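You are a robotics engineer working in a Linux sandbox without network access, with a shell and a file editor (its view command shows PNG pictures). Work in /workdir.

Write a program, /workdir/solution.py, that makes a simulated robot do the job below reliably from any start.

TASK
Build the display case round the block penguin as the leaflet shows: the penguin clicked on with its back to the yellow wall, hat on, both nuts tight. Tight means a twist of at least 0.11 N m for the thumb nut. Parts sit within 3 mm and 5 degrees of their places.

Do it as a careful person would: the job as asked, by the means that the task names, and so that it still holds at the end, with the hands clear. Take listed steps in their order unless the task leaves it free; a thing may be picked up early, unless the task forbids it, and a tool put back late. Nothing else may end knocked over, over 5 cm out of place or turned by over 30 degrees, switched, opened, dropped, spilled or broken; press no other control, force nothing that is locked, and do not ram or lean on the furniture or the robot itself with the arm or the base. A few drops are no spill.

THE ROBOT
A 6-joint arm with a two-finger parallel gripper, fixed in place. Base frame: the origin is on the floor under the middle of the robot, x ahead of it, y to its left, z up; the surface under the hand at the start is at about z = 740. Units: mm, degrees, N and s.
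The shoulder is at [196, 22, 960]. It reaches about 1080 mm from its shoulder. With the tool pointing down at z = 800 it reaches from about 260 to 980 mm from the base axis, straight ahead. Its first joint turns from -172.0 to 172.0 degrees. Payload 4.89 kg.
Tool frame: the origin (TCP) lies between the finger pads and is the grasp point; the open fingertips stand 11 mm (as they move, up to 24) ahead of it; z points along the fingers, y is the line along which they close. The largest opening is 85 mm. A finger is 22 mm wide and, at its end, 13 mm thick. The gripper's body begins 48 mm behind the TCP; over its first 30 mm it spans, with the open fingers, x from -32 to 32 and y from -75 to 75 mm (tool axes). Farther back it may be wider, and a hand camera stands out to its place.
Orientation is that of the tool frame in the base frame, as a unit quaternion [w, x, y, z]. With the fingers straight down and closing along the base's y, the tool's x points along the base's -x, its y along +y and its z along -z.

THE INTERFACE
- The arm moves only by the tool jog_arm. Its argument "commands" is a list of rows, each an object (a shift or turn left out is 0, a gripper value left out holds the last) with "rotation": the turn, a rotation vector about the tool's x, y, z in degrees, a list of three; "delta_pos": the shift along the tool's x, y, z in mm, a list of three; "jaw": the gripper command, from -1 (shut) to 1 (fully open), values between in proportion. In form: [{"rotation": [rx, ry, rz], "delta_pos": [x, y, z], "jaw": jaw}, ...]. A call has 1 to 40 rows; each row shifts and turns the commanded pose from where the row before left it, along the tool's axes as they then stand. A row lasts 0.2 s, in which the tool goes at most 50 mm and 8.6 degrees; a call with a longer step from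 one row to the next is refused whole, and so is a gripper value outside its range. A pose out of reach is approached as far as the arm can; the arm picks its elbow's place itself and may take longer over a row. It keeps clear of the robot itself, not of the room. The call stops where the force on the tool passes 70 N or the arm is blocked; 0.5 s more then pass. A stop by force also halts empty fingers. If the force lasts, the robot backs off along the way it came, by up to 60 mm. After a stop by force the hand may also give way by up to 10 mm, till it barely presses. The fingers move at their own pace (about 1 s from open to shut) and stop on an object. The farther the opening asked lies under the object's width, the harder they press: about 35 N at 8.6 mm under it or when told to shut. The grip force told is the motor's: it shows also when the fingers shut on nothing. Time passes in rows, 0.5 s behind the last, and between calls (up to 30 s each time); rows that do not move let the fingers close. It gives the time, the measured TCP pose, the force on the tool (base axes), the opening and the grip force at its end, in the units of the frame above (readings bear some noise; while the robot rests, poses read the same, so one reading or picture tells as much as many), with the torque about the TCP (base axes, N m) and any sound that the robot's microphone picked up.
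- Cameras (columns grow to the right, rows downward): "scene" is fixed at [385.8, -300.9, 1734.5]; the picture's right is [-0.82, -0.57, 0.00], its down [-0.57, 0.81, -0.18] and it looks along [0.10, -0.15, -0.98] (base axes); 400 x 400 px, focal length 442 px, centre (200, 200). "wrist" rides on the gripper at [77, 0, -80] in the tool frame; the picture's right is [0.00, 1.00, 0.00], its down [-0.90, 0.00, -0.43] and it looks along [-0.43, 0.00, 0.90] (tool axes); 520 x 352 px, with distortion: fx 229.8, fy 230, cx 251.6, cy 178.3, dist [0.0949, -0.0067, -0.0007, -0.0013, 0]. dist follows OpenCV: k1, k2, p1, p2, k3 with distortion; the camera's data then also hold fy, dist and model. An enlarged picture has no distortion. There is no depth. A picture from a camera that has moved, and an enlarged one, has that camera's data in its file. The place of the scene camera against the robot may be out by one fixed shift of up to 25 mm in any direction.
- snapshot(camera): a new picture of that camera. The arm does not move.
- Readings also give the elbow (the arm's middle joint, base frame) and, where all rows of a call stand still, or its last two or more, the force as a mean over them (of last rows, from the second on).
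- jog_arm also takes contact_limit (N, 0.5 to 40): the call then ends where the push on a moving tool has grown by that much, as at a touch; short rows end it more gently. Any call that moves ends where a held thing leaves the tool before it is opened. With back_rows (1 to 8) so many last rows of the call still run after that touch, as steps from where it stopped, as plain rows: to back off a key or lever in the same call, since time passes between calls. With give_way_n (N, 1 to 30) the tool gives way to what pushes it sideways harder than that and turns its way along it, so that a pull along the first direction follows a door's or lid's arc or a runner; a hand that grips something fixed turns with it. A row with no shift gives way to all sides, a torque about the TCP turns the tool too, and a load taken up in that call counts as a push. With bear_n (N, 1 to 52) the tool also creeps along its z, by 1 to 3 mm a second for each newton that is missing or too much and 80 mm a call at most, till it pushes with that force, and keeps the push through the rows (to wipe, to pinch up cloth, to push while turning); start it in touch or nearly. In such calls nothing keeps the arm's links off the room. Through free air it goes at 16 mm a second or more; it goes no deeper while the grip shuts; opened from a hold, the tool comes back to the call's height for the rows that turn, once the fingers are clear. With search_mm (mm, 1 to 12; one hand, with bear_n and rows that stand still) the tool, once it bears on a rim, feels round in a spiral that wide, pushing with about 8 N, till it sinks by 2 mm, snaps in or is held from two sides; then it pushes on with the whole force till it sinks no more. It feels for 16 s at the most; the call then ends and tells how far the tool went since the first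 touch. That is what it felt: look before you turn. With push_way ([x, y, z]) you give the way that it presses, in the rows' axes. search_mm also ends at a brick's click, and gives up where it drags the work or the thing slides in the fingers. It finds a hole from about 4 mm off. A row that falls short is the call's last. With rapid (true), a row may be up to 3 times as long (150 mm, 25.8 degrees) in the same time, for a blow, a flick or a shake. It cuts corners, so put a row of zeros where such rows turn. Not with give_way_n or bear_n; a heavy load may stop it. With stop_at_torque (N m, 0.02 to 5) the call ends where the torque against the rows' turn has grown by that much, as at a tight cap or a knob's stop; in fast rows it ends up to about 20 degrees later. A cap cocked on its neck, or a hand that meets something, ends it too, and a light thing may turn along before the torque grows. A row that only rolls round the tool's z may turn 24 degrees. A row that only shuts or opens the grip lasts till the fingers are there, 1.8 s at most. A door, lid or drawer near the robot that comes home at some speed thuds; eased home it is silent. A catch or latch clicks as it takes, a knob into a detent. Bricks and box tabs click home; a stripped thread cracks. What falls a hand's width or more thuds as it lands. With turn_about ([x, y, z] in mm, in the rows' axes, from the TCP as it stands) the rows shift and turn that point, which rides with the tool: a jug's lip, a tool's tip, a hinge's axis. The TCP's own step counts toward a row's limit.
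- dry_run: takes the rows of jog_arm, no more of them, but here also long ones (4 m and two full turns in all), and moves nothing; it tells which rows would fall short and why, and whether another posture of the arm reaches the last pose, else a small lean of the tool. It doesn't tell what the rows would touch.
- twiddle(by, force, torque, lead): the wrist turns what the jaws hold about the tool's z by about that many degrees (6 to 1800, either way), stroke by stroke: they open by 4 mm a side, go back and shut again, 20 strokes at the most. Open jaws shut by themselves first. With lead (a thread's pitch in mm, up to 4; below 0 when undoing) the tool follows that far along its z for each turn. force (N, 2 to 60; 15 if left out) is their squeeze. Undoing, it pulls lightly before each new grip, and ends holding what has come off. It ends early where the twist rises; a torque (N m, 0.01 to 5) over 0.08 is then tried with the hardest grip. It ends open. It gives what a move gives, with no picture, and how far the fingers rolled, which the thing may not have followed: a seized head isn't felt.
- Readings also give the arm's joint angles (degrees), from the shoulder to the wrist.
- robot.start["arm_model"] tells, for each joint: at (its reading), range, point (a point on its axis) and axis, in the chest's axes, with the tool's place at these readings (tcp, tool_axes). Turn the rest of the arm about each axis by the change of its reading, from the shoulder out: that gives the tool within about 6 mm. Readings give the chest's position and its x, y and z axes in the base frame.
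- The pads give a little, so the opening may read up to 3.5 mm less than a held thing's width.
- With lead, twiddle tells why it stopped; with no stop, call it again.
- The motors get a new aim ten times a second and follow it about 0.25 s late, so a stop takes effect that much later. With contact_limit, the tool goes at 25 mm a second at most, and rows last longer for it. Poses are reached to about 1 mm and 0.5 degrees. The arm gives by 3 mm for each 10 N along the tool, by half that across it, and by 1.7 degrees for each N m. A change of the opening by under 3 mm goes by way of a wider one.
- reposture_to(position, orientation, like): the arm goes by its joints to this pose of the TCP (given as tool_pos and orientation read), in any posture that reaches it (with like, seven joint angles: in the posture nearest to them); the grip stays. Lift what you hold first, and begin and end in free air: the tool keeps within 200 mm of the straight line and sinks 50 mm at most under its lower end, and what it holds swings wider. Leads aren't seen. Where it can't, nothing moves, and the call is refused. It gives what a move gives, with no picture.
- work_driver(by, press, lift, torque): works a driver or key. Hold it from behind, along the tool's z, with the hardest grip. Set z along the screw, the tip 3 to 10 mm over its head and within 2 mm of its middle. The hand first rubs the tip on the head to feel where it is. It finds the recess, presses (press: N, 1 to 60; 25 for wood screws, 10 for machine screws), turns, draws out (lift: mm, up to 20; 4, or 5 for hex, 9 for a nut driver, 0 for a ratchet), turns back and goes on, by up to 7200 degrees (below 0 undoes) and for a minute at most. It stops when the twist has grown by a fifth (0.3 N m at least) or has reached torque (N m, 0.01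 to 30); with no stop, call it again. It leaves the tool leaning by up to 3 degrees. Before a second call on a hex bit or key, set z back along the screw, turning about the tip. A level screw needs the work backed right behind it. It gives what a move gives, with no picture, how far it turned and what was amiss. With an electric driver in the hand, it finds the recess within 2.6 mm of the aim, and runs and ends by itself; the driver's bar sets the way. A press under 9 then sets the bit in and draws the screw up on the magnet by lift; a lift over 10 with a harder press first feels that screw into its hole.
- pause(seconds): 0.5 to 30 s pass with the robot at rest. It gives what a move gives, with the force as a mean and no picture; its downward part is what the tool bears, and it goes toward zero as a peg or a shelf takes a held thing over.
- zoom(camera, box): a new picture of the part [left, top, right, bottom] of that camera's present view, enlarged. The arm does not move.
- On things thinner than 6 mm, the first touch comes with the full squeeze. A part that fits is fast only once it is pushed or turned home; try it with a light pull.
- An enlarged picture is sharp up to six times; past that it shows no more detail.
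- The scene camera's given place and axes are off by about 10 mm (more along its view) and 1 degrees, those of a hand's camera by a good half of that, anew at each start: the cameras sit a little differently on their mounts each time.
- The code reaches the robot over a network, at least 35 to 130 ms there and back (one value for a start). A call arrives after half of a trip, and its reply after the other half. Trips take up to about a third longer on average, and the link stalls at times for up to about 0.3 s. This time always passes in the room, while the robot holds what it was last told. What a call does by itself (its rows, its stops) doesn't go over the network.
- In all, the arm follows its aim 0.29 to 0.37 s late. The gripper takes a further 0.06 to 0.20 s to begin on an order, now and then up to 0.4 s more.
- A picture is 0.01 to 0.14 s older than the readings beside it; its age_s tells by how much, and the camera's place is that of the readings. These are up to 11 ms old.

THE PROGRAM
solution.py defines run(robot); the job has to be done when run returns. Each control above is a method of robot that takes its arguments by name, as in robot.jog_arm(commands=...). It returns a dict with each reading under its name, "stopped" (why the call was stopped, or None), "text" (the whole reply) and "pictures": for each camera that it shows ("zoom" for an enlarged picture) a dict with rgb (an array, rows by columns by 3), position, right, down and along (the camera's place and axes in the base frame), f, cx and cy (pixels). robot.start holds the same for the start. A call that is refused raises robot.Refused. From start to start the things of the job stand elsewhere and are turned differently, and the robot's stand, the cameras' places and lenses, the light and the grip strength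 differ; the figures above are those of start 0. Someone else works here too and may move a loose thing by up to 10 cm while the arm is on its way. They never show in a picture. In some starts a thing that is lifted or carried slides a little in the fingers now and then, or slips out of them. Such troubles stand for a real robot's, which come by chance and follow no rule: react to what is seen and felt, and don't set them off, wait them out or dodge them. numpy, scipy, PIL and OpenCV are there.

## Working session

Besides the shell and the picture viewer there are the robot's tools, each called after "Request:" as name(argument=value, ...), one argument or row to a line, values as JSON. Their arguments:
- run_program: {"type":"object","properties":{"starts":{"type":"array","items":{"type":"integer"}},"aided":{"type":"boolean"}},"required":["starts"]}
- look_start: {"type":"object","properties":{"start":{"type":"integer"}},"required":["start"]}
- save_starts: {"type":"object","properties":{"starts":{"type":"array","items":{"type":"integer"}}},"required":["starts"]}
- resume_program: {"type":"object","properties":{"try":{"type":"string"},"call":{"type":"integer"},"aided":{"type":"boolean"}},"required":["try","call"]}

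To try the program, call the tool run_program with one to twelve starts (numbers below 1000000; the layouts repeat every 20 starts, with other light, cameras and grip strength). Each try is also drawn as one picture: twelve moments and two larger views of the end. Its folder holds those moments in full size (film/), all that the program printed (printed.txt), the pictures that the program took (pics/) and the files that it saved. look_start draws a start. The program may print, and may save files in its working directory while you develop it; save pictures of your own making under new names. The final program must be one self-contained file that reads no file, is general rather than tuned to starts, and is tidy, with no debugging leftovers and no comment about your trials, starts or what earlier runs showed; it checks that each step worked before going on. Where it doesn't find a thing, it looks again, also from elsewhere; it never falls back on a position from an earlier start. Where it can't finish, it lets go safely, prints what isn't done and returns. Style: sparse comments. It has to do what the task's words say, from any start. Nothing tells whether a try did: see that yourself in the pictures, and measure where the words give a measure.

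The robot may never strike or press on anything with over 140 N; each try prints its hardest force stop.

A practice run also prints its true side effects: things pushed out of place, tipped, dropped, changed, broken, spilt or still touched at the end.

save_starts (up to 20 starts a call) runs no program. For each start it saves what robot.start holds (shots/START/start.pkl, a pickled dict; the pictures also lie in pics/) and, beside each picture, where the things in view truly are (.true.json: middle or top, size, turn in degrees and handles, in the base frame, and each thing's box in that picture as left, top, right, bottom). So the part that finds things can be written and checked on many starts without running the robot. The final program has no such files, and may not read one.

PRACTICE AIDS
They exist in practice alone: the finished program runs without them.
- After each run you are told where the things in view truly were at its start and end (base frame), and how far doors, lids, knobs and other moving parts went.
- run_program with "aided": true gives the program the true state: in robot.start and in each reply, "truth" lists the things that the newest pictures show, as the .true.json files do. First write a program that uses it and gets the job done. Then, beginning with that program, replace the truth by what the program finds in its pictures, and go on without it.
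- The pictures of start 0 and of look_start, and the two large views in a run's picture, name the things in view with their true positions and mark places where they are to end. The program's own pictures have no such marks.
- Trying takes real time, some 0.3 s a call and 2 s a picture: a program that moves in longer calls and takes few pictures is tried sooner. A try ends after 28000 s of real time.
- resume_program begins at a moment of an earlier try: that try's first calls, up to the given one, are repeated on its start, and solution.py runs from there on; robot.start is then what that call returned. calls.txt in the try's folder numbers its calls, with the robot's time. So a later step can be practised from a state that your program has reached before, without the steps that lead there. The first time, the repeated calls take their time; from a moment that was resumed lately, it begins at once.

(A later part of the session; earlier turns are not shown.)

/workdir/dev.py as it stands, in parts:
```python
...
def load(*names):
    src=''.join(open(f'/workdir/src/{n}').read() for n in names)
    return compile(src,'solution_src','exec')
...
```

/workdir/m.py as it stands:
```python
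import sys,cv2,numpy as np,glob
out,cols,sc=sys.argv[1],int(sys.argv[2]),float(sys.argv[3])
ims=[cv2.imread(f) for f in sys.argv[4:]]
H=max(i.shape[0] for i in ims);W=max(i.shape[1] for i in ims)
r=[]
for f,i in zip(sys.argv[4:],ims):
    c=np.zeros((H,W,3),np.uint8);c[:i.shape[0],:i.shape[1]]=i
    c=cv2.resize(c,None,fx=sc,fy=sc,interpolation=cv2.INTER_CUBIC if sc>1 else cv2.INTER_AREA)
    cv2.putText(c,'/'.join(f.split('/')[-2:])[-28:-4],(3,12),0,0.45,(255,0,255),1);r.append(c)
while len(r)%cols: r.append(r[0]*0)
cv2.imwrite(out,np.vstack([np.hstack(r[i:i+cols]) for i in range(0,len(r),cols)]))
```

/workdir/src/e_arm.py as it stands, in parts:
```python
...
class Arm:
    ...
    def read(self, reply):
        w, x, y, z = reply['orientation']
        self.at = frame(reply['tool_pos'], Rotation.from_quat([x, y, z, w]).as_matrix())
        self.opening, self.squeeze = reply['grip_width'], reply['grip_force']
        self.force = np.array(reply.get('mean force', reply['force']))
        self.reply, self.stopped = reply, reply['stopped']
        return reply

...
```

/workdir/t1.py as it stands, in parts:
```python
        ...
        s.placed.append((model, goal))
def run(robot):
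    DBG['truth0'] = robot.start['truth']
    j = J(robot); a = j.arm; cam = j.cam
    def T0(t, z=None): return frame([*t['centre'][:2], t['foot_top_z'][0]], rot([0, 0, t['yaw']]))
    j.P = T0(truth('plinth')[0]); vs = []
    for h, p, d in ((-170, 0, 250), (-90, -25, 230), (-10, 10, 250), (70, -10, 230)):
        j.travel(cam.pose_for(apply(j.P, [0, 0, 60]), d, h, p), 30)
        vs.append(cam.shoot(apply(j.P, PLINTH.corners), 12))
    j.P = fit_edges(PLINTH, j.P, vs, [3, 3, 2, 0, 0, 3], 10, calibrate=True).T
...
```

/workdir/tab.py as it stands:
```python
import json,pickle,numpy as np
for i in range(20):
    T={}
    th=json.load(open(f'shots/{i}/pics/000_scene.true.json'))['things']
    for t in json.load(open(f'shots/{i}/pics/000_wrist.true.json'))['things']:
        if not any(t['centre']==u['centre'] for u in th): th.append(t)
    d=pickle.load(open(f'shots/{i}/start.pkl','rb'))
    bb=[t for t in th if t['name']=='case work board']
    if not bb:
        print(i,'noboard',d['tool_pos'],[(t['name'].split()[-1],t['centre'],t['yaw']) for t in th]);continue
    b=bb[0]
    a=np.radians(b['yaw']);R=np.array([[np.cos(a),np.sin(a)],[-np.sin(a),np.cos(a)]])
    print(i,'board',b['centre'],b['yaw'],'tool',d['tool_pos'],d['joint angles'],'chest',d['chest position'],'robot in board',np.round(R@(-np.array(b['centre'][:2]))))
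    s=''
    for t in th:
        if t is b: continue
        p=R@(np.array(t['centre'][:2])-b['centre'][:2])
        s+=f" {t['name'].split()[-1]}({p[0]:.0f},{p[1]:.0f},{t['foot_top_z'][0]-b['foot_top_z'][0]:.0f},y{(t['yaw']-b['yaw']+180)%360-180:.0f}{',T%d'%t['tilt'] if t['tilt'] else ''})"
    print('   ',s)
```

```bash
cd /workdir; python tab.py | head -80; cat shots/0/pics/000_scene.true.json | head -c 5000; echo; ls shots/0 shots/0/pics; cat runs/007_start0/printed.txt | head -150
```

```text
0 board [501.0, -436.0, 754.0] -135.0 tool [258.3, -387.7, 1021.6] [-80.8, -8.1, 0.0, 115.5, 107.4, 90.0, -80.8] chest [0.2, -0.1, 959.9] robot in board [  46. -663.]
     plinth(6,-47,8,y-92) post(190,-100,8,y0) post(260,-101,8,y0) pane(-201,-107,8,y0,T2) pane(-201,-52,8,y0,T2) pane(-200,2,8,y0,T2) lid(273,75,8,y-12) penguin(130,-33,8,y12) hat(-31,93,8,y147) nut(15,-170,0,y-84) nut(119,-113,8,y99)
1 noboard [218.1, -556.0, 1016.5] [('plinth', [467.0, -387.0, 815.0], -56.0), ('post', [345.0, -496.0, 798.0], -139.0), ('post', [292.0, -542.0, 798.0], -139.0), ('pane', [634.0, -234.0, 797.0], -139.0), ('pane', [670.0, -275.0, 797.0], -139.0), ('pane', [706.0, -317.0, 797.0], -139.0), ('lid', [390.0, -664.0, 761.0], 116.0), ('penguin', [627.0, -518.0, 786.0], -21.0), ('hat', [586.0, -636.0, 757.0], 130.0), ('nut', [438.0, -519.0, 755.0], 51.0), ('nut', [732.0, -491.0, 755.0], -18.0), ('t-shirt', [188.0, -760.0, 771.0], -134.0), ('t-shirt', [197.0, -764.0, 750.0], -136.0)]
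2 board [539.0, -433.0, 754.0] -135.0 tool [500.8, -294.9, 1064.7] [-48.4, 3.9, 0.0, 97.5, 101.4, 90.0, -48.4] chest [0.0, 0.1, 959.9] robot in board [  75. -687.]
     plinth(-0,-55,8,y0) post(190,-100,8,y0) post(260,-99,8,y0) pane(-200,-110,8,y0,T2) pane(-200,-54,8,y0,T2) pane(-200,1,8,y0,T2) lid(255,99,8,y-38) penguin(27,144,8,y-109) hat(18,45,8,y165) nut(98,40,8,y151) nut(-273,-10,8,y6)
3 board [570.0, -434.0, 754.0] -135.0 tool [440.0, -333.4, 1107.7] [-56.6, -0.4, 0.0, 95.6, 95.2, 90.0, -56.6] chest [-0.0, -0.2, 959.9] robot in board [  96. -710.]
     plinth(-19,76,8,y-132) post(189,-101,8,y0) post(260,-101,8,y0) pane(-201,-107,8,y0,T2) pane(-200,-52,8,y0,T2) pane(-200,4,8,y0,T2) lid(260,57,8,y-78) penguin(122,80,8,y-99) hat(93,-74,8,y3) nut(-44,-143,8,y76) nut(76,-130,8,y-177)
4 noboard [559.9, -25.8, 1042.4] [('plinth', [477.0, -371.0, 815.0], -69.0), ('post', [284.0, -515.0, 798.0], -135.0), ('post', [235.0, -564.0, 798.0], -135.0), ('pane', [555.0, -234.0, 797.0], -135.0), ('pane', [594.0, -273.0, 797.0], -135.0), ('pane', [633.0, -312.0, 797.0], -135.0), ('lid', [454.0, -619.0, 761.0], 32.0), ('penguin', [352.0, -490.0, 786.0], -67.0), ('hat', [709.0, -317.0, 760.0], -135.0), ('nut', [594.0, -474.0, 755.0], -137.0), ('nut', [710.0, -438.0, 755.0], -4.0), ('brick', [839.0, 98.0, 746.0], -135.0), ('brick', [883.0, 7.0, 746.0], -133.0), ('brick', [876.0, 63.0, 746.0], 43.0)]
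5 board [482.0, -289.0, 754.0] -136.0 tool [559.1, 40.1, 1047.3] [-10.9, 0.3, 0.0, 103.8, 104.1, 90.0, -10.9] chest [0.1, -0.1, 959.8] robot in board [ 146. -543.]
     plinth(38,-64,8,y-117) post(189,-101,8,y0) post(259,-102,8,y0) pane(-200,-107,8,y0,T2) pane(-200,-52,8,y0,T2) pane(-199,4,8,y0,T2) lid(245,96,8,y-141) penguin(96,108,8,y-155) hat(-79,76,8,y94) nut(-167,110,8,y-168) nut(-95,-121,8,y-67)
6 noboard [183.3, -449.0, 1008.8] [('plinth', [570.0, -435.0, 815.0], -143.0), ('post', [354.0, -562.0, 798.0], -137.0), ('post', [303.0, -609.0, 798.0], -137.0), ('pane', [635.0, -291.0, 797.0], -137.0), ('pane', [672.0, -331.0, 797.0], -137.0), ('pane', [710.0, -372.0, 797.0], -137.0), ('lid', [493.0, -689.0, 761.0], 57.0), ('penguin', [269.0, -657.0, 782.0], -49.0), ('hat', [428.0, -406.0, 758.0], 7.0), ('nut', [753.0, -409.0, 755.0], -50.0), ('nut', [598.0, -598.0, 755.0], -85.0)]
7 board [447.0, -342.0, 754.0] -137.0 tool [257.3, -377.1, 1048.2] [-80.7, -10.6, 0.0, 113.5, 102.9, 90.0, -80.7] chest [-0.1, 0.2, 960.1] robot in board [  94. -555.]
     plinth(-5,-42,8,y13) post(190,-99,8,y0) post(260,-100,8,y0) pane(-200,-109,8,y0,T2) pane(-200,-54,8,y0,T2) pane(-200,2,8,y0,T2) lid(177,69,8,y-1) penguin(295,-11,8,y167) hat(-278,-68,8,y-64) nut(-236,94,8,y53) nut(-60,84,8,y155) t-shirt(480,-21,21,y3) t-shirt(476,-12,-2,y1)
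8 noboard [560.4, 6.0, 1069.1] [('plinth', [434.0, -372.0, 815.0], -30.0), ('post', [284.0, -489.0, 798.0], -138.0), ('post', [232.0, -537.0, 798.0], -138.0), ('pane', [566.0, -220.0, 797.0], -138.0), ('pane', [603.0, -261.0, 797.0], -138.0), ('pane', [640.0, -301.0, 797.0], -138.0), ('lid', [285.0, -615.0, 761.0], 47.0), ('penguin', [379.0, -687.0, 786.0], 149.0), ('hat', [709.0, -301.0, 760.0], -30.0), ('nut', [484.0, -566.0, 755.0], 136.0), ('nut', [627.0, -392.0, 755.0], -130.0), ('brick', [839.0, 98.0, 746.0], -135.0)]
9 board [514.0, -480.0, 754.0] -134.0 tool [414.0, -302.3, 1104.3] [-57.2, -6.0, 0.0, 101.3, 95.3, 90.0, -57.2] chest [0.1, -0.0, 959.9] robot in board [  12. -703.]
     plinth(51,-91,8,y86) post(189,-101,8,y0) post(259,-101,8,y0) pane(-201,-108,8,y0,T2) pane(-200,-53,8,y0,T2) pane(-200,3,8,y0,T2) lid(186,105,8,y85) penguin(296,145,8,y64) hat(-180,78,8,y2) nut(-300,-75,8,y44) nut(-145,-142,8,y10)
10 noboard [419.4, -201.1, 1054.4] [('plinth', [481.0, -509.0, 815.0], -135.0), ('post', [315.0, -612.0, 798.0], -135.0), ('post', [265.0, -661.0, 798.0], -135.0), ('pane', [584.0, -330.0, 797.0], -135.0), ('pane', [623.0, -369.0, 797.0], -135.0), ('pane', [662.0, -408.0, 797.0], -135.0), ('lid', [383.0, -728.0, 761.0], -175.0), ('penguin', [535.0, -638.0, 786.0], -121.0), ('hat', [742.0, -483.0, 760.0], -57.0), ('nut', [354.0, -531.0, 755.0], 19.0), ('nut', [629.0, -491.0, 755.0], -95.0)]
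11 board [602.0, -325.0, 754.0] -136.0 tool [567.3, -289.7, 1085.0] [-43.0, 10.8, 0.0, 86.5, 97.4, 90.0, -43.0] chest [0.2, 0.1, 959.8] robot in board [ 207. -652.]
     plinth(-13,44,8,y-94) post(190,-101,8,y0) post(259,-102,8,y0) pane(-200,-108,8,y0,T2) pane(-200,-53,8,y0,T2) pane(-199,2,8,y0,T2) lid(269,2,8,y141) penguin(98,-90,8,y98) hat(134,89,8,y-102) nut(-21,-145,8,y-91) nut(-201,-140,8,y11) leaflet(-6,322,0,y11)
12 noboard [128.6, -628.6, 1025.8] [('plinth', [557.0, -423.0, 815.0], 43.0), ('post', [391.0, -546.0, 798.0], -135.0), ('post', [342.0, -595.0, 798.0], -135.0), ('pane', [659.0, -262.0, 797.0], -135.0), ('pane', [698.0, -300.0, 797.0], -135.0), ('pane', [737.0, -339.0, 797.0], -135.0), ('lid', [643.0, -568.0, 761.0], 64.0), ('penguin', [294.0, -536.0, 782.0], -143.0), ('hat', [722.0, -203.0, 760.0], 8.0), ('nut', [711.0, -423.0, 755.0], -78.0), ('nut', [778.0, -243.0, 755.0], -164.0), ('t-shirt', [223.0, -795.0, 771.0], -134.0), ('t-shirt', [233.0, -799.0, 750.0], -136.0)]
13 noboard [312.6, -339.2, 1106.6] [('plinth', [584.0, -408.0, 815.0], -136.0), ('post', [416.0, -507.0, 798.0], -136.0), ('post', [365.0, -555.0, 798.0], -136.0), ('pane', [692.0, -231.0, 797.0], -136.0), ('pane', [730.0, -271.0, 797.0], -136.0), ('pane', [768.0, -311.0, 797.0], -136.0), ('lid', [547.0, -641.0, 761.0], -151.0), ('penguin', [683.0, -566.0, 786.0], -86.0), ('hat', [759.0, -181.0, 760.0], -43.0), ('nut', [712.0, -455.0, 755.0], -151.0), ('nut', [619.0, -238.0, 755.0], -88.0)]
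14 board [449.0, -407.0, 754.0] -135.0 tool [490.2, -150.4, 1101.8] [-36.4, -7.4, 0.0, 102.9, 95.5, 90.0, -36.3] chest [0.1, 0.0, 960.1] robot in board [  30. -605.]
     plinth(66,102,8,y-76) post(190,-100,8,y0) post(260,-100,8,y0) pane(-200,-108,8,y0,T2) pane(-201,-54,8,y0,T2) pane(-200,1,8,y0,T2) lid(275,78,8,y-70) penguin(-1,-139,8,y-81) hat(-100,25,8,y-94) nut(80,-139,8,y173) nut(-177,136,8,y-163)
15 board [458.0, -301.0, 754.0] -136.0 tool [333.1, -398.3, 1046.9] [-71.7, -2.2, 0.0, 106.3, 104.1, 90.0, -71.7] chest [0.1, -0.1, 959.9] robot in board [ 120. -535.]
     plinth(0,-54,8,y0) post(190,-99,8,y0) post(260,-98,8,y0) pane(-199,-110,8,y0,T2) pane(-200,-54,8,y0,T2) pane(-200,0,8,y0,T2) lid(248,81,8,y-175) penguin(139,-117,8,y-83) hat(-124,163,0,y82,T20) nut(-138,99,8,y112) nut(-130,-74,8,y91) t-shirt(466,-9,21,y2) t-shirt(462,2,-2,y0) leaflet(-4,334,0,y10)
16 board [513.0, -339.0, 754.0] -137.0 tool [354.3, -346.5, 1010.0] [-66.8, -4.7, 0.0, 114.3, 109.6, 90.0, -66.8] chest [-0.0, 0.1, 960.0] robot in board [ 144. -598.]
     plinth(-15,47,8,y-95) post(190,-100,8,y0) post(259,-101,8,y0) pane(-201,-107,8,y0,T2) pane(-201,-52,8,y0,T2) pane(-200,3,8,y0,T2) lid(221,23,8,y-105) penguin(142,-101,8,y83) hat(58,-169,0,y11,T15) nut(34,-99,8,y75) nut(-38,-89,8,y-33) leaflet(110,291,0,y2) t-shirt(479,-16,21,y3) t-shirt(474,-6,-2,y1)
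17 board [528.0, -337.0, 754.0] -133.0 tool [350.2, -355.9, 1048.7] [-67.8, -5.7, 0.0, 109.3, 103.6, 90.0, -67.8] chest [0.0, -0.2, 960.0] robot in board [ 114. -616.]
     plinth(0,4,8,y20) post(190,-100,8,y0) post(260,-100,8,y0) pane(-200,-108,8,y0,T2) pane(-200,-54,8,y0,T2) pane(-199,1,8,y0,T2) lid(170,83,8,y-71) penguin(16,123,8,y179) hat(-117,-162,0,y156,T18) nut(125,-91,8,y89) nut(-266,-143,8,y4)
18 board [430.0, -415.0, 754.0] -137.0 tool [196.3, -402.2, 1014.9] [-89.7, -9.4, 0.0, 117.6, 108.2, 90.0, -89.7] chest [-0.1, -0.1, 959.9] robot in board [  31. -597.]
     plinth(63,-50,8,y176) post(189,-101,8,y0) post(260,-101,8,y0) pane(-201,-108,8,y0,T2) pane(-200,-53,8,y0,T2) pane(-200,2,8,y0,T2) lid(220,79,8,y4) penguin(-144,104,8,y131) hat(107,50,8,y153) nut(-78,-3,8,y-86) nut(-37,107,8,y-39) t-shirt(466,-12,21,y3) t-shirt(462,-2,-2,y1)
19 board [400.0, -444.0, 754.0] -136.0 tool [375.7, -397.2, 1088.3] [-66.8, 0.2, 0.0, 97.9, 98.0, 90.0, -66.8] chest [-0.0, -0.0, 960.0] robot in board [ -21. -597.]
     plinth(1,-3,8,y-177) post(190,-100,8,y0) post(260,-101,8,y0) pane(-200,-107,8,y0,T2) pane(-200,-53,8,y0,T2) pane(-199,2,8,y0,T2) lid(149,106,8,y13) penguin(261,-31,8,y-109) hat(-115,124,8,y54) nut(201,-16,8,y95) nut(175,-62,8,y71) leaflet(-96,302,0,y3)
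{"time_s": 0.0, "things": [{"name": "case plinth", "centre": [463.0, -407.0, 815.0], "size": [124.0, 124.0, 135.0], "yaw": 133.0, "tilt": 0, "foot_top_z": [748.0, 883.0], "box": [171, 190, 233, 259]}, {"name": "corner post", "centre": [296.0, -499.0, 798.0], "size": [18.0, 18.0, 100.0], "yaw": -135.0, "tilt": 0, "foot_top_z": [748.0, 848.0], "box": [280, 227, 299, 241]}, {"name": "corner post", "centre": [246.0, -548.0, 798.0], "size": [18.0, 18.0, 100.0], "yaw": -135.0, "tilt": 0, "foot_top_z": [748.0, 848.0], "box": [310, 221, 333, 236]}, {"name": "acrylic pane", "centre": [567.0, -218.0, 797.0], "size": [80.0, 3.0, 99.0], "yaw": -135.0, "tilt": 2, "foot_top_z": [748.0, 847.0], "box": [87, 265, 133, 275]}, {"name": "acrylic pane", "centre": [606.0, -257.0, 797.0], "size": [80.0, 3.0, 99.0], "yaw": -135.0, "tilt": 2, "foot_top_z": [748.0, 847.0], "box": [85, 238, 129, 251]}, {"name": "acrylic pane", "centre": [644.0, -296.0, 797.0], "size": [80.0, 3.0, 99.0], "yaw": -135.0, "tilt": 2, "foot_top_z": [748.0, 847.0], "box": [80, 212, 125, 226]}, {"name": "case lid", "centre": [361.0, -682.0, 761.0], "size": [116.0, 116.0, 27.0], "yaw": -147.0, "tilt": 0, "foot_top_z": [748.0, 775.0], "box": [279, 133, 329, 182]}, {"name": "block penguin", "centre": [386.0, -505.0, 786.0], "size": [64.0, 40.0, 76.0], "yaw": -123.0, "tilt": 0, "foot_top_z": [748.0, 823.0], "box": [239, 196, 270, 224]}, {"name": "red bobble hat", "centre": [589.0, -480.0, 760.0], "size": [32.0, 32.0, 24.0], "yaw": 12.0, "tilt": 0, "foot_top_z": [748.0, 772.0], "box": [165, 162, 184, 181]}, {"name": "thumb nut", "centre": [370.0, -326.0, 747.0], "size": [23.0, 23.0, 14.0], "yaw": 141.0, "tilt": 0, "foot_top_z": [740.0, 754.0], "box": [210, 277, 220, 287]}, {"name": "thumb nut", "centre": [337.0, -440.0, 755.0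], "size": [23.0, 23.0, 14.0], "yaw": -36.0, "tilt": 0, "foot_top_z": [748.0, 762.0], "box": [251, 242, 262, 253]}, {"name": "case work board", "centre": [501.0, -436.0, 754.0], "size": [600.0, 310.0, 28.0], "yaw": -135.0, "tilt": 0, "foot_top_z": [740.0, 768.0], "box": [58, 125, 336, 300]}]}
shots/0:
pics
start.pkl

shots/0/pics:
000_scene.json
000_scene.png
000_scene.true.json
000_wrist.json
000_wrist.png
000_wrist.true.json
[  8 18s] fit001 PLINTH views [1, 2, 3, 4] share 0.86 n 2919 d [-0.54 -0.08 -1.82 -0.    0.   -0.46] at [ 463.43 -407.34  746.18] yaw 132.54 tilt 0.00
[  8 18s] fit002 PLINTH views [1, 2, 3, 4] share 0.85 n 2905 d [ 0.   -0.   -0.02 -0.    0.    0.  ] at [ 463.43 -407.34  746.16] yaw 132.54 tilt 0.00
[  8 18s] mount p=[ 0.37 -1.29 10.51] r=[-0.15 -0.27 -0.24]
[ 10 26s] fit003 PENGUIN views [5] share 0.63 n 214 d [ 0.27  0.83 -0.    0.    0.   -0.38] at [ 389.9  -507.86  746.16] yaw -123.38 tilt 0.00
[ 11 29s] at grasp p=[-0.41 -0.62  0.73] r=[-0.14 -0.08  0.33]
[ 12 31s] grip 31.9 34.3 [-0.03  0.05  0.06]
[ 13 32s] lifted 31.9 [-0.11  0.27 -0.54]
[ 14 32s] fit004 PENGUIN views [6] share 0.68 n 169 d [-0.06 -0.48  0.46  0.08 -0.51  0.17] at [ 390.16 -508.16  769.98] yaw -123.52 tilt 0.57
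[ 14 32s] H p=[-0.07 -0.11 69.5 ] r=[-0.17 -0.51 89.84]
[ 16 38s] fit005 PENGUIN views [7] share 0.66 n 174 d [-1.13  0.07  3.96 -0.18  1.23  0.34] at [ 463.04 -408.02  783.03] yaw 132.26 tilt 1.71
[ 16 38s] H p=[ 0.04  0.14 73.45] r=[ 0.65  0.59 90.18]
[ 16 38s] fit006 PLINTH views [7] share 0.90 n 326 d [ 0.05  0.24  0.   -0.   -0.   -0.02] at [ 463.22 -407.47  746.16] yaw 132.52 tilt 0.00
[ 17 40s] align p=[-0.42  0.5  -0.7 ] r=[-0.09  0.18 -0.26]
[ 18 42s]     jog_arm {'contact_limit': 6} -> stopped in row 5: the force on the tool changed by as much as was asked; the commanded pose now lies on the row's line, as far along as the tool got [463.1, -407.4, 850.0] F [-2.0, -1.5, -0.2] M [0.21, -0.18, 0.01] w 31.9 34.3 {'heard': 'snap', 'stopped in row 5': "the force on the tool changed by as much as was asked; the commanded pose now lies on the row's line, as far along as the tool got"}
[ 18 42s] lowered p=[-0.07  0.76  6.4 ] r=[-0.39  0.05 -0.27] [-2.  -1.5 -0.2]
[ 19 44s]     jog_arm {'contact_limit': 25} -> stopped in row 8: the force on the tool changed by as much as was asked; the commanded pose now lies on the row's line, as far along as the tool got [463.1, -407.5, 850.0] F [-4.2, -2.2, 2.6] M [0.19, -0.29, -0.01] w 31.9 34.7 {'stopped in row 8': "the force on the tool changed by as much as was asked; the commanded pose now lies on the row's line, as far along as the tool got"}
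[ 19 44s] lowered p=[-0.04  1.1   6.4 ] r=[-0.18 -0.03 -0.27] [-4.2 -2.2  2.6]
[ 20 45s]     jog_arm {} -> None [463.1, -407.4, 850.0] F [-3.22, -2.18, 1.41] M [0.2, -0.26, -0.06] w 31.9 34.8 
[ 20 45s] eased [-3.22 -2.18  1.41]
[ 23 49s] fit007 PENGUIN views [8] share 0.71 n 213 d [ 0.04  1.07  0.68  0.41  0.19 -0.25] at [ 462.61 -408.04  770.84] yaw 132.29 tilt 0.46
[ 25 53s] fit008 HAT views [9] share 0.64 n 151 d [ 0.56 -0.59  0.    0.    0.   -0.43] at [ 589.67 -480.46  746.16] yaw 11.57 tilt 0.00
[ 26 55s] at grasp p=[0.66 0.57 0.83] r=[ 0.59 -0.18 -0.52]
[ 27 57s] grip 31.9 34.7 [-0.18  0.06  0.13]
[ 28 59s] lifted 31.9 [ 0.18  0.28 -0.11]
[ 29 59s] fit009 HAT views [10] share 0.59 n 110 d [ 1.25  0.12 -0.76 -0.2  -0.91  0.79] at [ 589.88 -479.76  772.29] yaw 10.82 tilt 0.93
[ 29 59s] H p=[ 0.53 -0.03 25.28] r=[ -0.05  -1.19 -88.7 ]
[ 31 63s] fit010 HAT views [11] share 0.72 n 133 d [ 0.08  0.18  0.29  0.52  1.13 -0.82] at [ 464.05 -405.92  853.29] yaw 43.63 tilt 1.53
[ 31 63s] H p=[ 0.87  0.02 25.55] r=[ -0.52   0.1  -89.51]
[ 31 63s] fit011 PLINTH views [11] share 0.64 n 49 d [ 0.24 -0.36 -0.    0.    0.    0.  ] at [ 463.53 -406.92  746.16] yaw 132.54 tilt 0.00
[ 32 64s] align p=[ 1.04 -0.28 -0.81] r=[0.28 0.56 0.2 ]
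[ 33 66s]     jog_arm {'contact_limit': 6} -> stopped in row 4: the force on the tool changed by as much as was asked; the commanded pose now lies on the row's line, as far along as the tool got [464.9, -407.3, 871.9] F [-1.1, 0.5, 1.2] M [0.02, 0.03, -0.03] w 31.9 34.8 {'stopped in row 4': "the force on the tool changed by as much as was asked; the commanded pose now lies on the row's line, as far along as the tool got"}
[ 33 66s] lowered p=[ 0.75 -0.15 10.19] r=[0.28 0.56 0.2 ] [-1.1  0.5  1.2]
[ 34 68s]     jog_arm {'contact_limit': 25} -> stopped in row 12: the force on the tool changed by as much as was asked; the commanded pose now lies on the row's line, as far along as the tool got [463.9, -407.4, 863.2] F [-2.7, 3.0, 0.4] M [0.11, 0.07, 0.04] w 31.9 34.2 {'heard': 'snap', 'stopped in row 12': "the force on the tool changed by as much as was asked; the commanded pose now lies on the row's line, as far along as the tool got"}
[ 34 68s] lowered p=[0.2  0.51 1.49] r=[ 0.41 -0.01  0.2 ] [-2.7  3.   0.4]
[ 35 70s] eased [-2.69  2.04  1.27]
[ 38 73s] fit012 HAT views [12] share 0.72 n 171 d [ 0.51 -0.58  1.34  0.13 -0.06  0.61] at [ 464.2  -407.43  837.5 ] yaw 43.15 tilt 0.14
[ 40 76s] fit013 POST views [13] share 0.97 n 212 d [-0.46 -0.07  0.   -0.09  0.08 -0.64] at [ 296.28 -498.63  746.16] yaw -135.64 tilt 0.12
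[ 41 78s] at grasp p=[-0.4   0.46  0.03] r=[ 0.08 -0.09  0.15]
[ 42 80s] grip 18.0 35.2 [0.37 0.11 0.05]
[ 43 82s] lifted 18.0 [ 0.13 -0.08 -0.57]
[ 44 82s] fit014 POST views [14] share 0.69 n 121 d [ 1.06  0.59  0.79  0.42 -0.03  0.33] at [ 294.92 -498.01  790.48] yaw -135.92 tilt 0.24
[ 44 82s] H p=[  1.57  -0.38 100.32] r=[ 0.31 -0.23 90.18]
[ 46 86s] fit015 POST views [15] share 0.66 n 118 d [-0.11 -0.06 -0.11 -0.03 -0.5   0.31] at [ 528.96 -410.56  890.3 ] yaw -137.87 tilt 0.76
[ 46 86s] H p=[  0.69  -0.39 100.23] r=[-0.1  -0.59 90.49]
[ 46 86s] fit016 PLINTH views [15] share 0.89 n 254 d [ 0.06 -0.35  0.   -0.    0.   -0.11] at [ 463.65 -407.06  746.16] yaw 132.43 tilt 0.00
[ 47 88s] align p=[ 0.07 -0.2   0.62] r=[ 0.14 -0.19  0.05]
[ 48 90s]     jog_arm {'contact_limit': 6} -> None [529.3, -410.9, 971.4] F [0.55, 0.69, -0.68] M [0.07, -0.05, 0.0] w 18.0 34.4 
[ 48 90s] lowered p=[  0.06  -0.06 105.02] r=[ 0.14 -0.19  0.05] [ 0.55  0.69 -0.68]
[ 49 95s]     jog_arm {'contact_limit': 12} -> stopped in row 20: the force on the tool changed by as much as was asked; the commanded pose now lies on the row's line, as far along as the tool got [529.9, -411.0, 885.9] F [-0.2, 0.1, 1.1] M [-0.06, -0.09, -0.03] w 18.0 34.3 {'stopped in row 20': "the force on the tool changed by as much as was asked; the commanded pose now lies on the row's line, as far along as the tool got"}
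[ 49 95s] lowered p=[ 0.06  0.58 19.52] r=[ 0.23 -0.4   0.05] [-0.2  0.1  1.1]
[ 50 96s] eased [ 0.29 -0.14  0.17]
[ 53 100s] fit017 POST views [16] share 0.95 n 189 d [-0.15 -0.66  0.81 -0.03  0.11  0.25] at [ 528.09 -409.54  766.97] yaw -137.21 tilt 0.11
[ 55 104s] fit018 POST views [17] share 0.97 n 212 d [-0.51  0.61  0.   -0.08  0.1  -0.68] at [ 246.79 -548.07  746.16] yaw -135.68 tilt 0.13
[ 56 106s] at grasp p=[1.45 0.21 1.34] r=[ 0.05 -0.18  0.11]
[ 57 108s] grip 17.9 34.7 [0.31 0.11 0.2 ]
[ 58 110s] lifted 17.9 [-0.3  -0.02 -0.69]
[ 59 110s] fit019 POST views [18] share 0.94 n 165 d [0.11 0.24 0.17 0.44 1.15 0.4 ] at [ 245.26 -546.15  791.05] yaw -135.95 tilt 1.45
[ 59 110s] H p=[ 0.72 -0.54 98.51] r=[ 1.35  0.75 90.28]
[ 61 114s] fit020 POST views [19] share 0.98 n 171 d [ 0.09  0.   -0.02 -0.12 -1.18  0.  ] at [ 466.45 -343.2   889.45] yaw -137.65 tilt 1.27
[ 61 114s] H p=[-0.98 -0.35 98.49] r=[ 0.33 -0.08 90.29]
[ 61 114s] fit021 PLINTH views [19] share 0.93 n 481 d [ 0.08  0.17  0.   -0.   -0.   -0.  ] at [ 463.26 -407.4   746.16] yaw 132.54 tilt 0.00
[ 62 116s] align p=[ 1.06 -0.83 -0.05] r=[ 0.02  0.19 -0.22]
[ 63 118s]     jog_arm {'contact_limit': 6} -> None [464.3, -341.8, 969.3] F [0.27, 0.12, -0.35] M [-0.01, -0.03, 0.01] w 17.9 34.9 
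[ 63 118s] lowered p=[  0.61  -0.42 104.65] r=[ 0.02  0.19 -0.22] [ 0.27  0.12 -0.35]
[ 64 124s]     jog_arm {'contact_limit': 12} -> None [465.2, -341.6, 864.4] F [-0.56, 1.04, 6.01] M [0.03, 0.05, 0.01] w 17.9 34.8 
[ 64 124s] lowered p=[-0.1  -0.14 -0.25] r=[-0.09  0.15 -0.22] [-0.56  1.04  6.01]
[ 65 125s]     jog_arm {} -> None [465.1, -341.4, 864.4] F [0.04, 0.0, 4.53] M [-0.03, 0.03, -0.01] w 17.9 34.3 
[ 65 125s] eased [0.04 0.   4.53]
[ 68 128s] fit022 POST views [20] share 1.00 n 187 d [-0.5  -0.46 -0.04 -0.17  0.01 -0.1 ] at [ 466.28 -341.67  766.12] yaw -137.56 tilt 0.17
[ 70 133s] fit023 PANE views [21] share 0.71 n 89 d [-0.18 -0.8   0.01 -0.48 -0.   -1.55] at [ 566.56 -217.31  746.17] yaw -136.55 tilt 0.48
[ 71 136s] at grasp p=[ 0.02  0.06 -1.36] r=[ 0.16 -0.13  0.02]
[ 72 137s] grip 3.2 30.1 [-0.67  0.79  0.13]
[ 73 139s] lifted 2.7 [-0.15 -0.1  -0.26]
[ 74 139s] fit024 PANE views [22] share 0.95 n 84 d [-0.1   0.5   0.08 -0.08  0.16 -0.17] at [ 566.13 -216.81  780.52] yaw -136.60 tilt 0.37
[ 74 139s] H p=[  0.31   0.23 103.01] r=[  -0.35   -0.15 -179.93]
[ 76 146s] fit025 PANE views [23] share 0.90 n 84 d [0.49 0.1  0.3  0.17 0.27 0.08] at [ 494.94 -439.68  873.65] yaw 42.44 tilt 0.61
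[ 76 146s] H p=[  1.24   0.07 103.31] r=[  -0.78    0.11 -179.86]
[ 76 146s] fit026 PLINTH views [23] share 0.92 n 337 d [-0.27 -0.27 -0.    0.    0.   -0.04] at [ 463.82 -407.36  746.16] yaw 132.50 tilt 0.00
[ 77 148s] align p=[1.05 0.04 0.33] r=[-0.25 -0.38 -0.12]
[ 78 150s]     jog_arm {'contact_limit': 6} -> None [494.1, -440.9, 959.0] F [0.43, 0.5, -0.39] M [0.04, -0.05, 0.0] w 2.7 29.6 
[ 78 150s] lowered p=[ 1.11 -0.18 89.53] r=[-0.29 -0.48 -0.12] [ 0.43  0.5  -0.39]
[ 79 155s]     jog_arm {'contact_limit': 12} -> stopped in row 20: the force on the tool changed by as much as was asked; the commanded pose now lies on the row's line, as far along as the tool got [494.0, -441.6, 875.6] F [0.7, 0.2, 0.2] M [0.01, 0.0, 0.03] w 2.7 29.9 {'stopped in row 20': "the force on the tool changed by as much as was asked; the commanded pose now lies on the row's line, as far along as the tool got"}
[ 79 155s] lowered p=[ 0.57 -0.63  6.13] r=[-0.29 -0.48  0.03] [0.7 0.2 0.2]
[ 80 156s] eased [0.32 0.64 0.59]
[ 83 159s] fit027 PANE views [24] share 0.86 n 51 d [-0.    0.04  0.42 -0.06  0.   -0.28] at [ 494.5  -441.21  766.58] yaw 42.26 tilt 0.06
[ 85 166s] fit028 PANE views [25] share 0.67 n 125 d [-0.11 -0.24  0.   -0.14  0.   -2.08] at [ 605.9  -256.75  746.16] yaw -137.08 tilt 0.14
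[ 86 168s] at grasp p=[ 0.37 -0.43  0.84] r=[ 0.1   0.1  -0.04]
[ 87 170s] grip 3.3 29.7 [-1.2   1.27 -0.03]
[ 88 172s] lifted 2.8 [-0.07  0.04 -0.09]
[ 89 172s] fit029 PANE views [26] share 0.82 n 77 d [ 0.3   0.59 -0.27 -0.73 -0.02  0.32] at [ 605.27 -256.56  781.36] yaw -137.96 tilt 0.47
[ 89 172s] H p=[  0.15   0.82 100.67] r=[   0.15   -0.73 -179.05]
[ 91 179s] fit030 PANE views [27] share 0.96 n 99 d [ 0.09 -0.23 -0.31  0.5  -0.09 -0.42] at [ 431.19 -372.28  874.39] yaw 43.13 tilt 0.36
[ 91 179s] H p=[  0.1   -0.18 100.37] r=[   0.3     0.05 -179.47]
[ 91 179s] fit031 PLINTH views [27] share 0.91 n 236 d [-0.36  0.24  0.   -0.   -0.   -0.15] at [ 463.49 -407.77  746.16] yaw 132.39 tilt 0.00
[ 92 180s] align p=[-0.21 -0.41 -1.33] r=[0.03 0.19 0.11]
[ 93 183s]     jog_arm {'contact_limit': 6} -> None [432.6, -374.1, 956.0] F [-0.09, 0.47, -0.3] M [0.0, 0.01, -0.02] w 2.8 29.7 
[ 93 183s] lowered p=[-0.07 -0.29 89.48] r=[0.14 0.15 0.  ] [-0.09  0.47 -0.3 ]
[ 94 188s]     jog_arm {'contact_limit': 12} -> stopped in row 20: the force on the tool changed by as much as was asked; the commanded pose now lies on the row's line, as far along as the tool got [432.3, -374.0, 867.0] F [-0.9, -0.2, -0.8] M [0.01, -0.03, 0.0] w 2.8 29.4 {'stopped in row 20': "the force on the tool changed by as much as was asked; the commanded pose now lies on the row's line, as far along as the tool got"}
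[ 94 188s] lowered p=[-0.11 -0.27  0.48] r=[-0.01  0.09  0.  ] [-0.9 -0.2 -0.8]
[ 95 189s] eased [0.18 0.35 0.27]
[ 98 192s] fit032 PANE views [28] share 0.98 n 55 d [ 0.   -0.09  0.14  0.15  0.    0.31] at [ 432.39 -373.51  766.3 ] yaw 42.85 tilt 0.15
[100 198s] fit033 PANE views [29] share 0.74 n 93 d [-0.52 -0.3   0.   -0.51 -0.   -1.59] at [ 644.15 -295.42  746.16] yaw -136.59 tilt 0.51
[101 201s] at grasp p=[0.03 0.39 0.44] r=[ 0.15 -0.03 -0.28]
[102 203s] grip 3.2 29.5 [-0.41  0.3   0.01]
[103 204s] lifted 2.8 [-0.33  0.01 -0.15]
[104 204s] fit034 PANE views [30] share 0.93 n 84 d [ 0.12  0.76 -0.12  0.02  0.03 -0.07] at [ 643.9  -295.26  782.3 ] yaw -136.85 tilt 0.44
[104 204s] H p=[  0.32   0.06 101.02] r=[  -0.15   -0.04 -179.79]
[106 209s] fit035 PANE views [31] share 0.92 n 89 d [-1.36  0.2  -0.46 -0.23 -2.66 -0.1 ] at [ 501.45 -378.95  873.52] yaw 132.78 tilt 2.70
[106 209s] H p=[ -5.16   0.63 100.48] r=[   4.02   -0.41 -179.85]
[106 209s] fit036 PLINTH views [31] share 0.84 n 198 d [-0.04 -0.32  0.   -0.   -0.   -0.07] at [ 463.69 -407.16  746.16] yaw 132.47 tilt 0.00
[107 211s] align p=[-1.4  -0.65 -0.66] r=[0.05 0.69 0.33]
[108 212s]     jog_arm {'contact_limit': 6} -> stopped in row 5: the force on the tool changed by as much as was asked; the commanded pose now lies on the row's line, as far along as the tool got [497.6, -376.0, 965.6] F [0.2, 0.5, 1.2] M [-0.02, 0.0, 0.04] w 2.8 29.4 {'stopped in row 5': "the force on the tool changed by as much as was asked; the commanded pose now lies on the row's line, as far along as the tool got"}
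[108 212s] lowered p=[-1.45 -0.48 98.84] r=[0.03 0.44 0.32] [0.2 0.5 1.2]
[109 230s]     jog_arm {'bear_n': 10, 'search_mm': 2} -> None [498.0, -378.4, 964.9] F [1.88, -2.23, 7.5] M [0.31, 0.17, -0.02] w 2.8 29.6 {'the tool went since the first touch': [0.3, -2.0, -0.7]}
[109 230s] searched p=[-1.8   0.51 98.13] r=[-0.16 -0.53 -0.09] t: 229.7
tool_pos: [498.0, -378.4, 964.9]
orientation: [-0.025, 0.402, 0.915, 0.01]
force: [0.7, 0.3, 7.4]
mean force: [1.88, -2.23, 7.5]
torque: [0.31, 0.17, -0.02]
grip_width: 2.8
grip_force: 29.6
joint angles: [-54.0, 16.0, 0.0, 97.6, 110.6, 90.5, -6.6]
elbow: [133.7, -88.2, 1372.6]
joints allow a turn about the tool's z of: [180.0, -160.0]
the tool went since the first touch: [0.3, -2.0, -0.7]
chest position: [0.1, -0.0, 959.9]
chest axes: [[1.0, 0.0, 0.0001], [0.0, 1.0, -0.0001], [-0.0001, 0.0001, 1.0]]
[110 231s]     jog_arm {'contact_limit': 12} -> stopped in row 3: the force on the tool changed by as much as was asked; the commanded pose now lies on the row's line, as far along as the tool got [499.1, -379.2, 963.4] F [3.1, -3.3, -0.6] M [-0.3, -0.27, -0.02] w 2.8 29.0 {'stopped in row 3': "the force on the tool changed by as much as was asked; the commanded pose now lies on the row's line, as far along as the tool got"}
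[110 231s] lowered p=[-5.1   0.2  96.64] r=[-0.17  0.6   0.79] [ 3.1 -3.3 -0.6]
cpu 9.661550166
```

View /workdir/runs/007_start0/film.png

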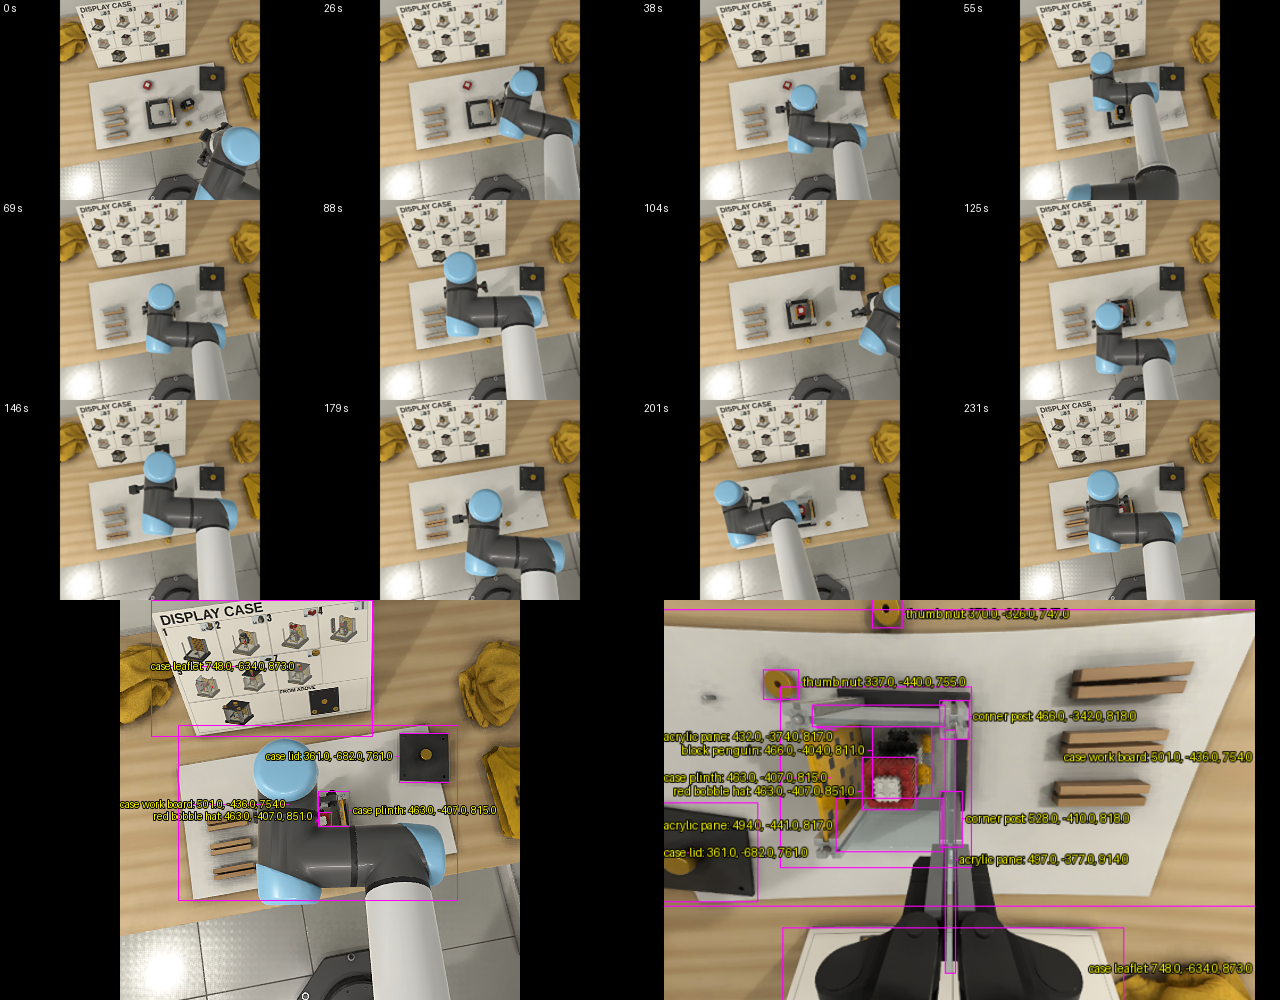

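```bash
cd /workdir; sed -n 92,104p runs/007_start0/calls.txt | cut -c1-200; ls runs; ls runs/007_start0 | head -100 | tr '\n' ' '; python m.py v/m1.png 4 0.5 runs/007_start0/f00{4,5}*.jpg runs/007_start0/f0{09,10,14,15,19,20,24,25,34,35}*.jpg
```

```text
92 180.4 s jog_arm
93 182.9 s jog_arm
94 187.5 s jog_arm
95 188.8 s jog_arm
96 190.2 s jog_arm
97 191.9 s jog_arm
98 191.9 s zoom
99 198.3 s jog_arm
100 198.3 s zoom
101 200.7 s jog_arm
102 202.6 s jog_arm
103 204.4 s jog_arm
104 204.5 s zoom
002_start1
003_start0
004_start0
005_start0
006_start0
007_start0
008_start0
008_start17
008_start2
calls.txt f001_PLINTH.jpg f002_PLINTH.jpg f003_PENGUIN.jpg f004_PENGUIN.jpg f005_PENGUIN.jpg f006_PLINTH.jpg f007_PENGUIN.jpg f008_HAT.jpg f009_HAT.jpg f010_HAT.jpg f011_PLINTH.jpg f012_HAT.jpg f013_POST.jpg f014_POST.jpg f015_POST.jpg f016_PLINTH.jpg f017_POST.jpg f018_POST.jpg f019_POST.jpg f020_POST.jpg f021_PLINTH.jpg f022_POST.jpg f023_PANE.jpg f024_PANE.jpg f025_PANE.jpg f026_PLINTH.jpg f027_PANE.jpg f028_PANE.jpg f029_PANE.jpg f030_PANE.jpg f031_PLINTH.jpg f032_PANE.jpg f033_PANE.jpg f034_PANE.jpg f035_PANE.jpg f036_PLINTH.jpg film film.png pics printed.txt solution.py v001.pkl v002.pkl v003.pkl v004.pkl v005.pkl v006.pkl v007.pkl v008.pkl v009.pkl v010.pkl v011.pkl v012.pkl v013.pkl v014.pkl v015.pkl v016.pkl v017.pkl v018.pkl v019.pkl v020.pkl v021.pkl v022.pkl v023.pkl v024.pkl v025.pkl v026.pkl v027.pkl v028.pkl v029.pkl v030.pkl v031.pkl 
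```

View /workdir/v/m1.png

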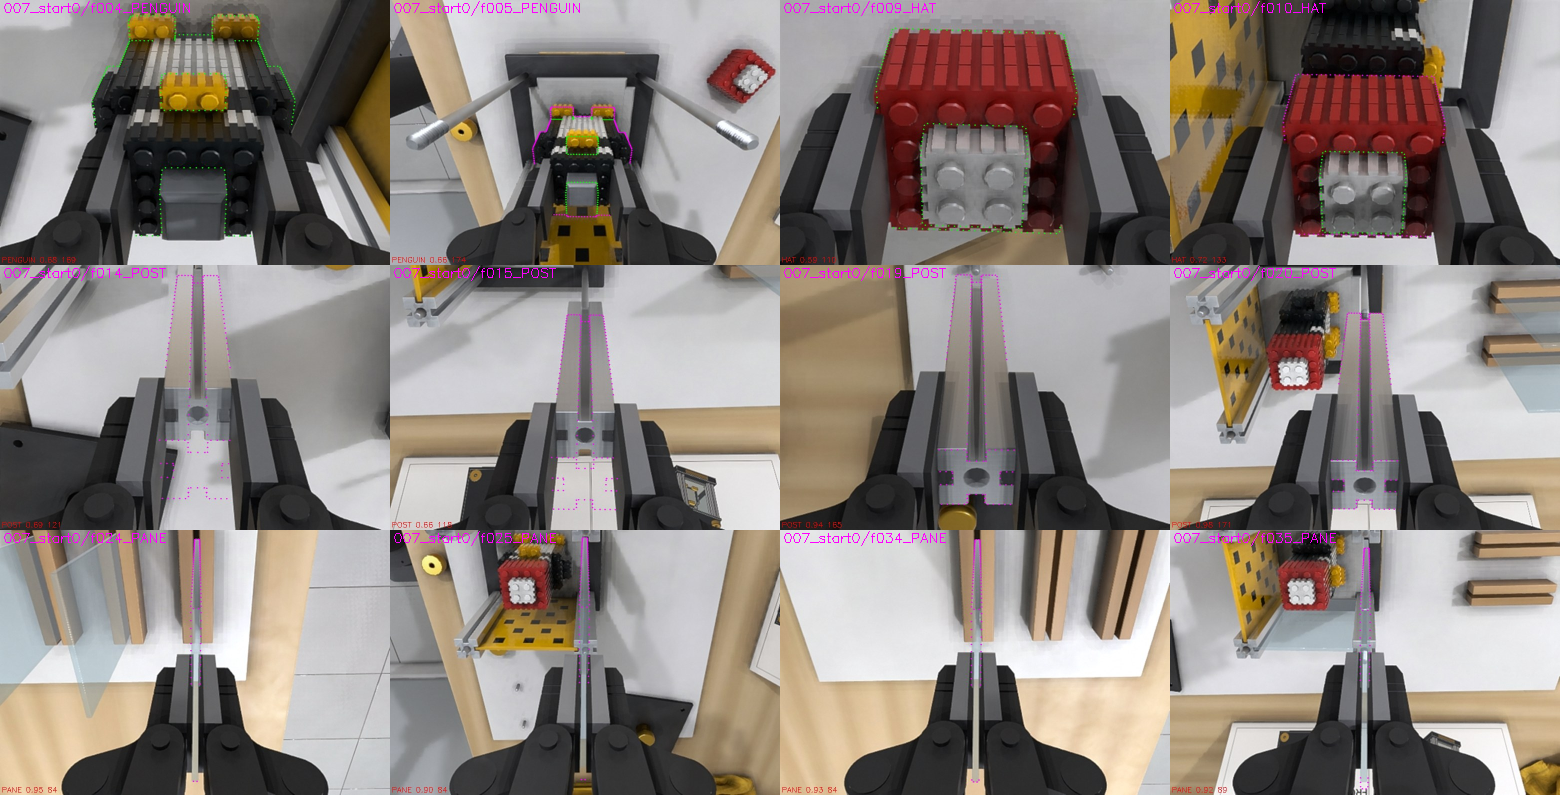

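```bash
cd /workdir; python - <<'E'
import re
s=open('t1.py').read()
head=s[:s.index('def run(robot)')]
open('t_j.py','w').write(head)
E
cat > t3.py <<'E'
import pickle
def setup(robot):
    st = pickle.load(open('/workdir/shots/0/start.pkl','rb')) if 0 else None
E
python - <<'E'
import pickle,numpy as np
s=pickle.load(open('/workdir/shots/0/start.pkl','rb'))
print({k:v for k,v in s['pictures']['wrist'].items() if k!='rgb'})
print(s['arm_model'])
print(s.keys())
d=pickle.load(open('/workdir/runs/007_start0/v028.pkl','rb'))
print(d['stated'].tolist(),d['mount'].tolist())
E
```

```text
{'position': array([ 180.9, -387.6, 1100.1]), 'right': array([-2.e-04,  1.e+00, -8.e-04]), 'down': array([9.019e-01, 6.000e-04, 4.320e-01]), 'along': array([ 4.320e-01, -6.000e-04, -9.019e-01]), 'f': 229.8, 'cx': 251.6, 'cy': 178.3, 'fy': 230.0, 'dist': array([ 0.0949, -0.0067, -0.0007, -0.0013,  0.    ]), 'model': 'radial', 'age_s': 0.108}
{'at': [-80.85, -8.05, 0.0, 115.46, 107.41, 90.0, -80.85], 'range': [[-170.0, 170.0], [-95.0, 112.0], [0.0, 0.0], [2.0, 164.0], [-66.0, 273.0], [-170.0, 170.0], [-175.0, 175.0]], 'point': [[60.0, 0.0, 0.0], [196.2, 21.9, 0.0], [196.2, 21.9, 0.0], [57.4, 59.9, 420.8], [116.9, -309.4, 303.5], [242.3, -289.2, 303.5], [258.2, -387.9, 203.5]], 'axis': [[0.0, 0.0, 1.0], [0.9873, 0.159, 0.0], [0.0, 0.0, 0.0], [0.9873, 0.159, 0.0], [-0.9873, -0.159, 0.0], [-0.159, 0.9873, -0.0001], [0.0, -0.0001, -1.0]], 'slides': [False, False, False, False, False, False, False], 'tcp': [258.2, -387.9, 61.5], 'tool_axes': [[-1.0, 0.0001, 0.0], [0.0001, 1.0, -0.0001], [0.0, -0.0001, -1.0]]}
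dict_keys(['stopped', 'text', 't', 'tool_pos', 'orientation', 'force', 'torque', 'grip_width', 'grip_force', 'joint angles', 'elbow', 'chest position', 'chest axes', 'pictures', 'arm_model'])
[[0.00024096368560847284, -0.9018784561369192, -0.4319898057739192, 77.4], [0.9999996508476396, 0.0005629768476256078, -0.000617544870588875, 0.0999999999999659], [0.0008001506735429601, -0.4319895061377709, 0.9018782769009037, -78.49999999999989], [0.0, 0.0, 0.0, 1.0]] [[0.0019628789563806213, -0.9007660465066784, -0.43430021479033437, 74.02699468071089], [0.9999746611665832, 0.004739904642141308, -0.005311339638909785, 0.4604866686903428], [0.006842816012362645, -0.4342787846127316, 0.9007525260049556, -68.4660151973946], [0.0, 0.0, 0.0, 1.0]]
```

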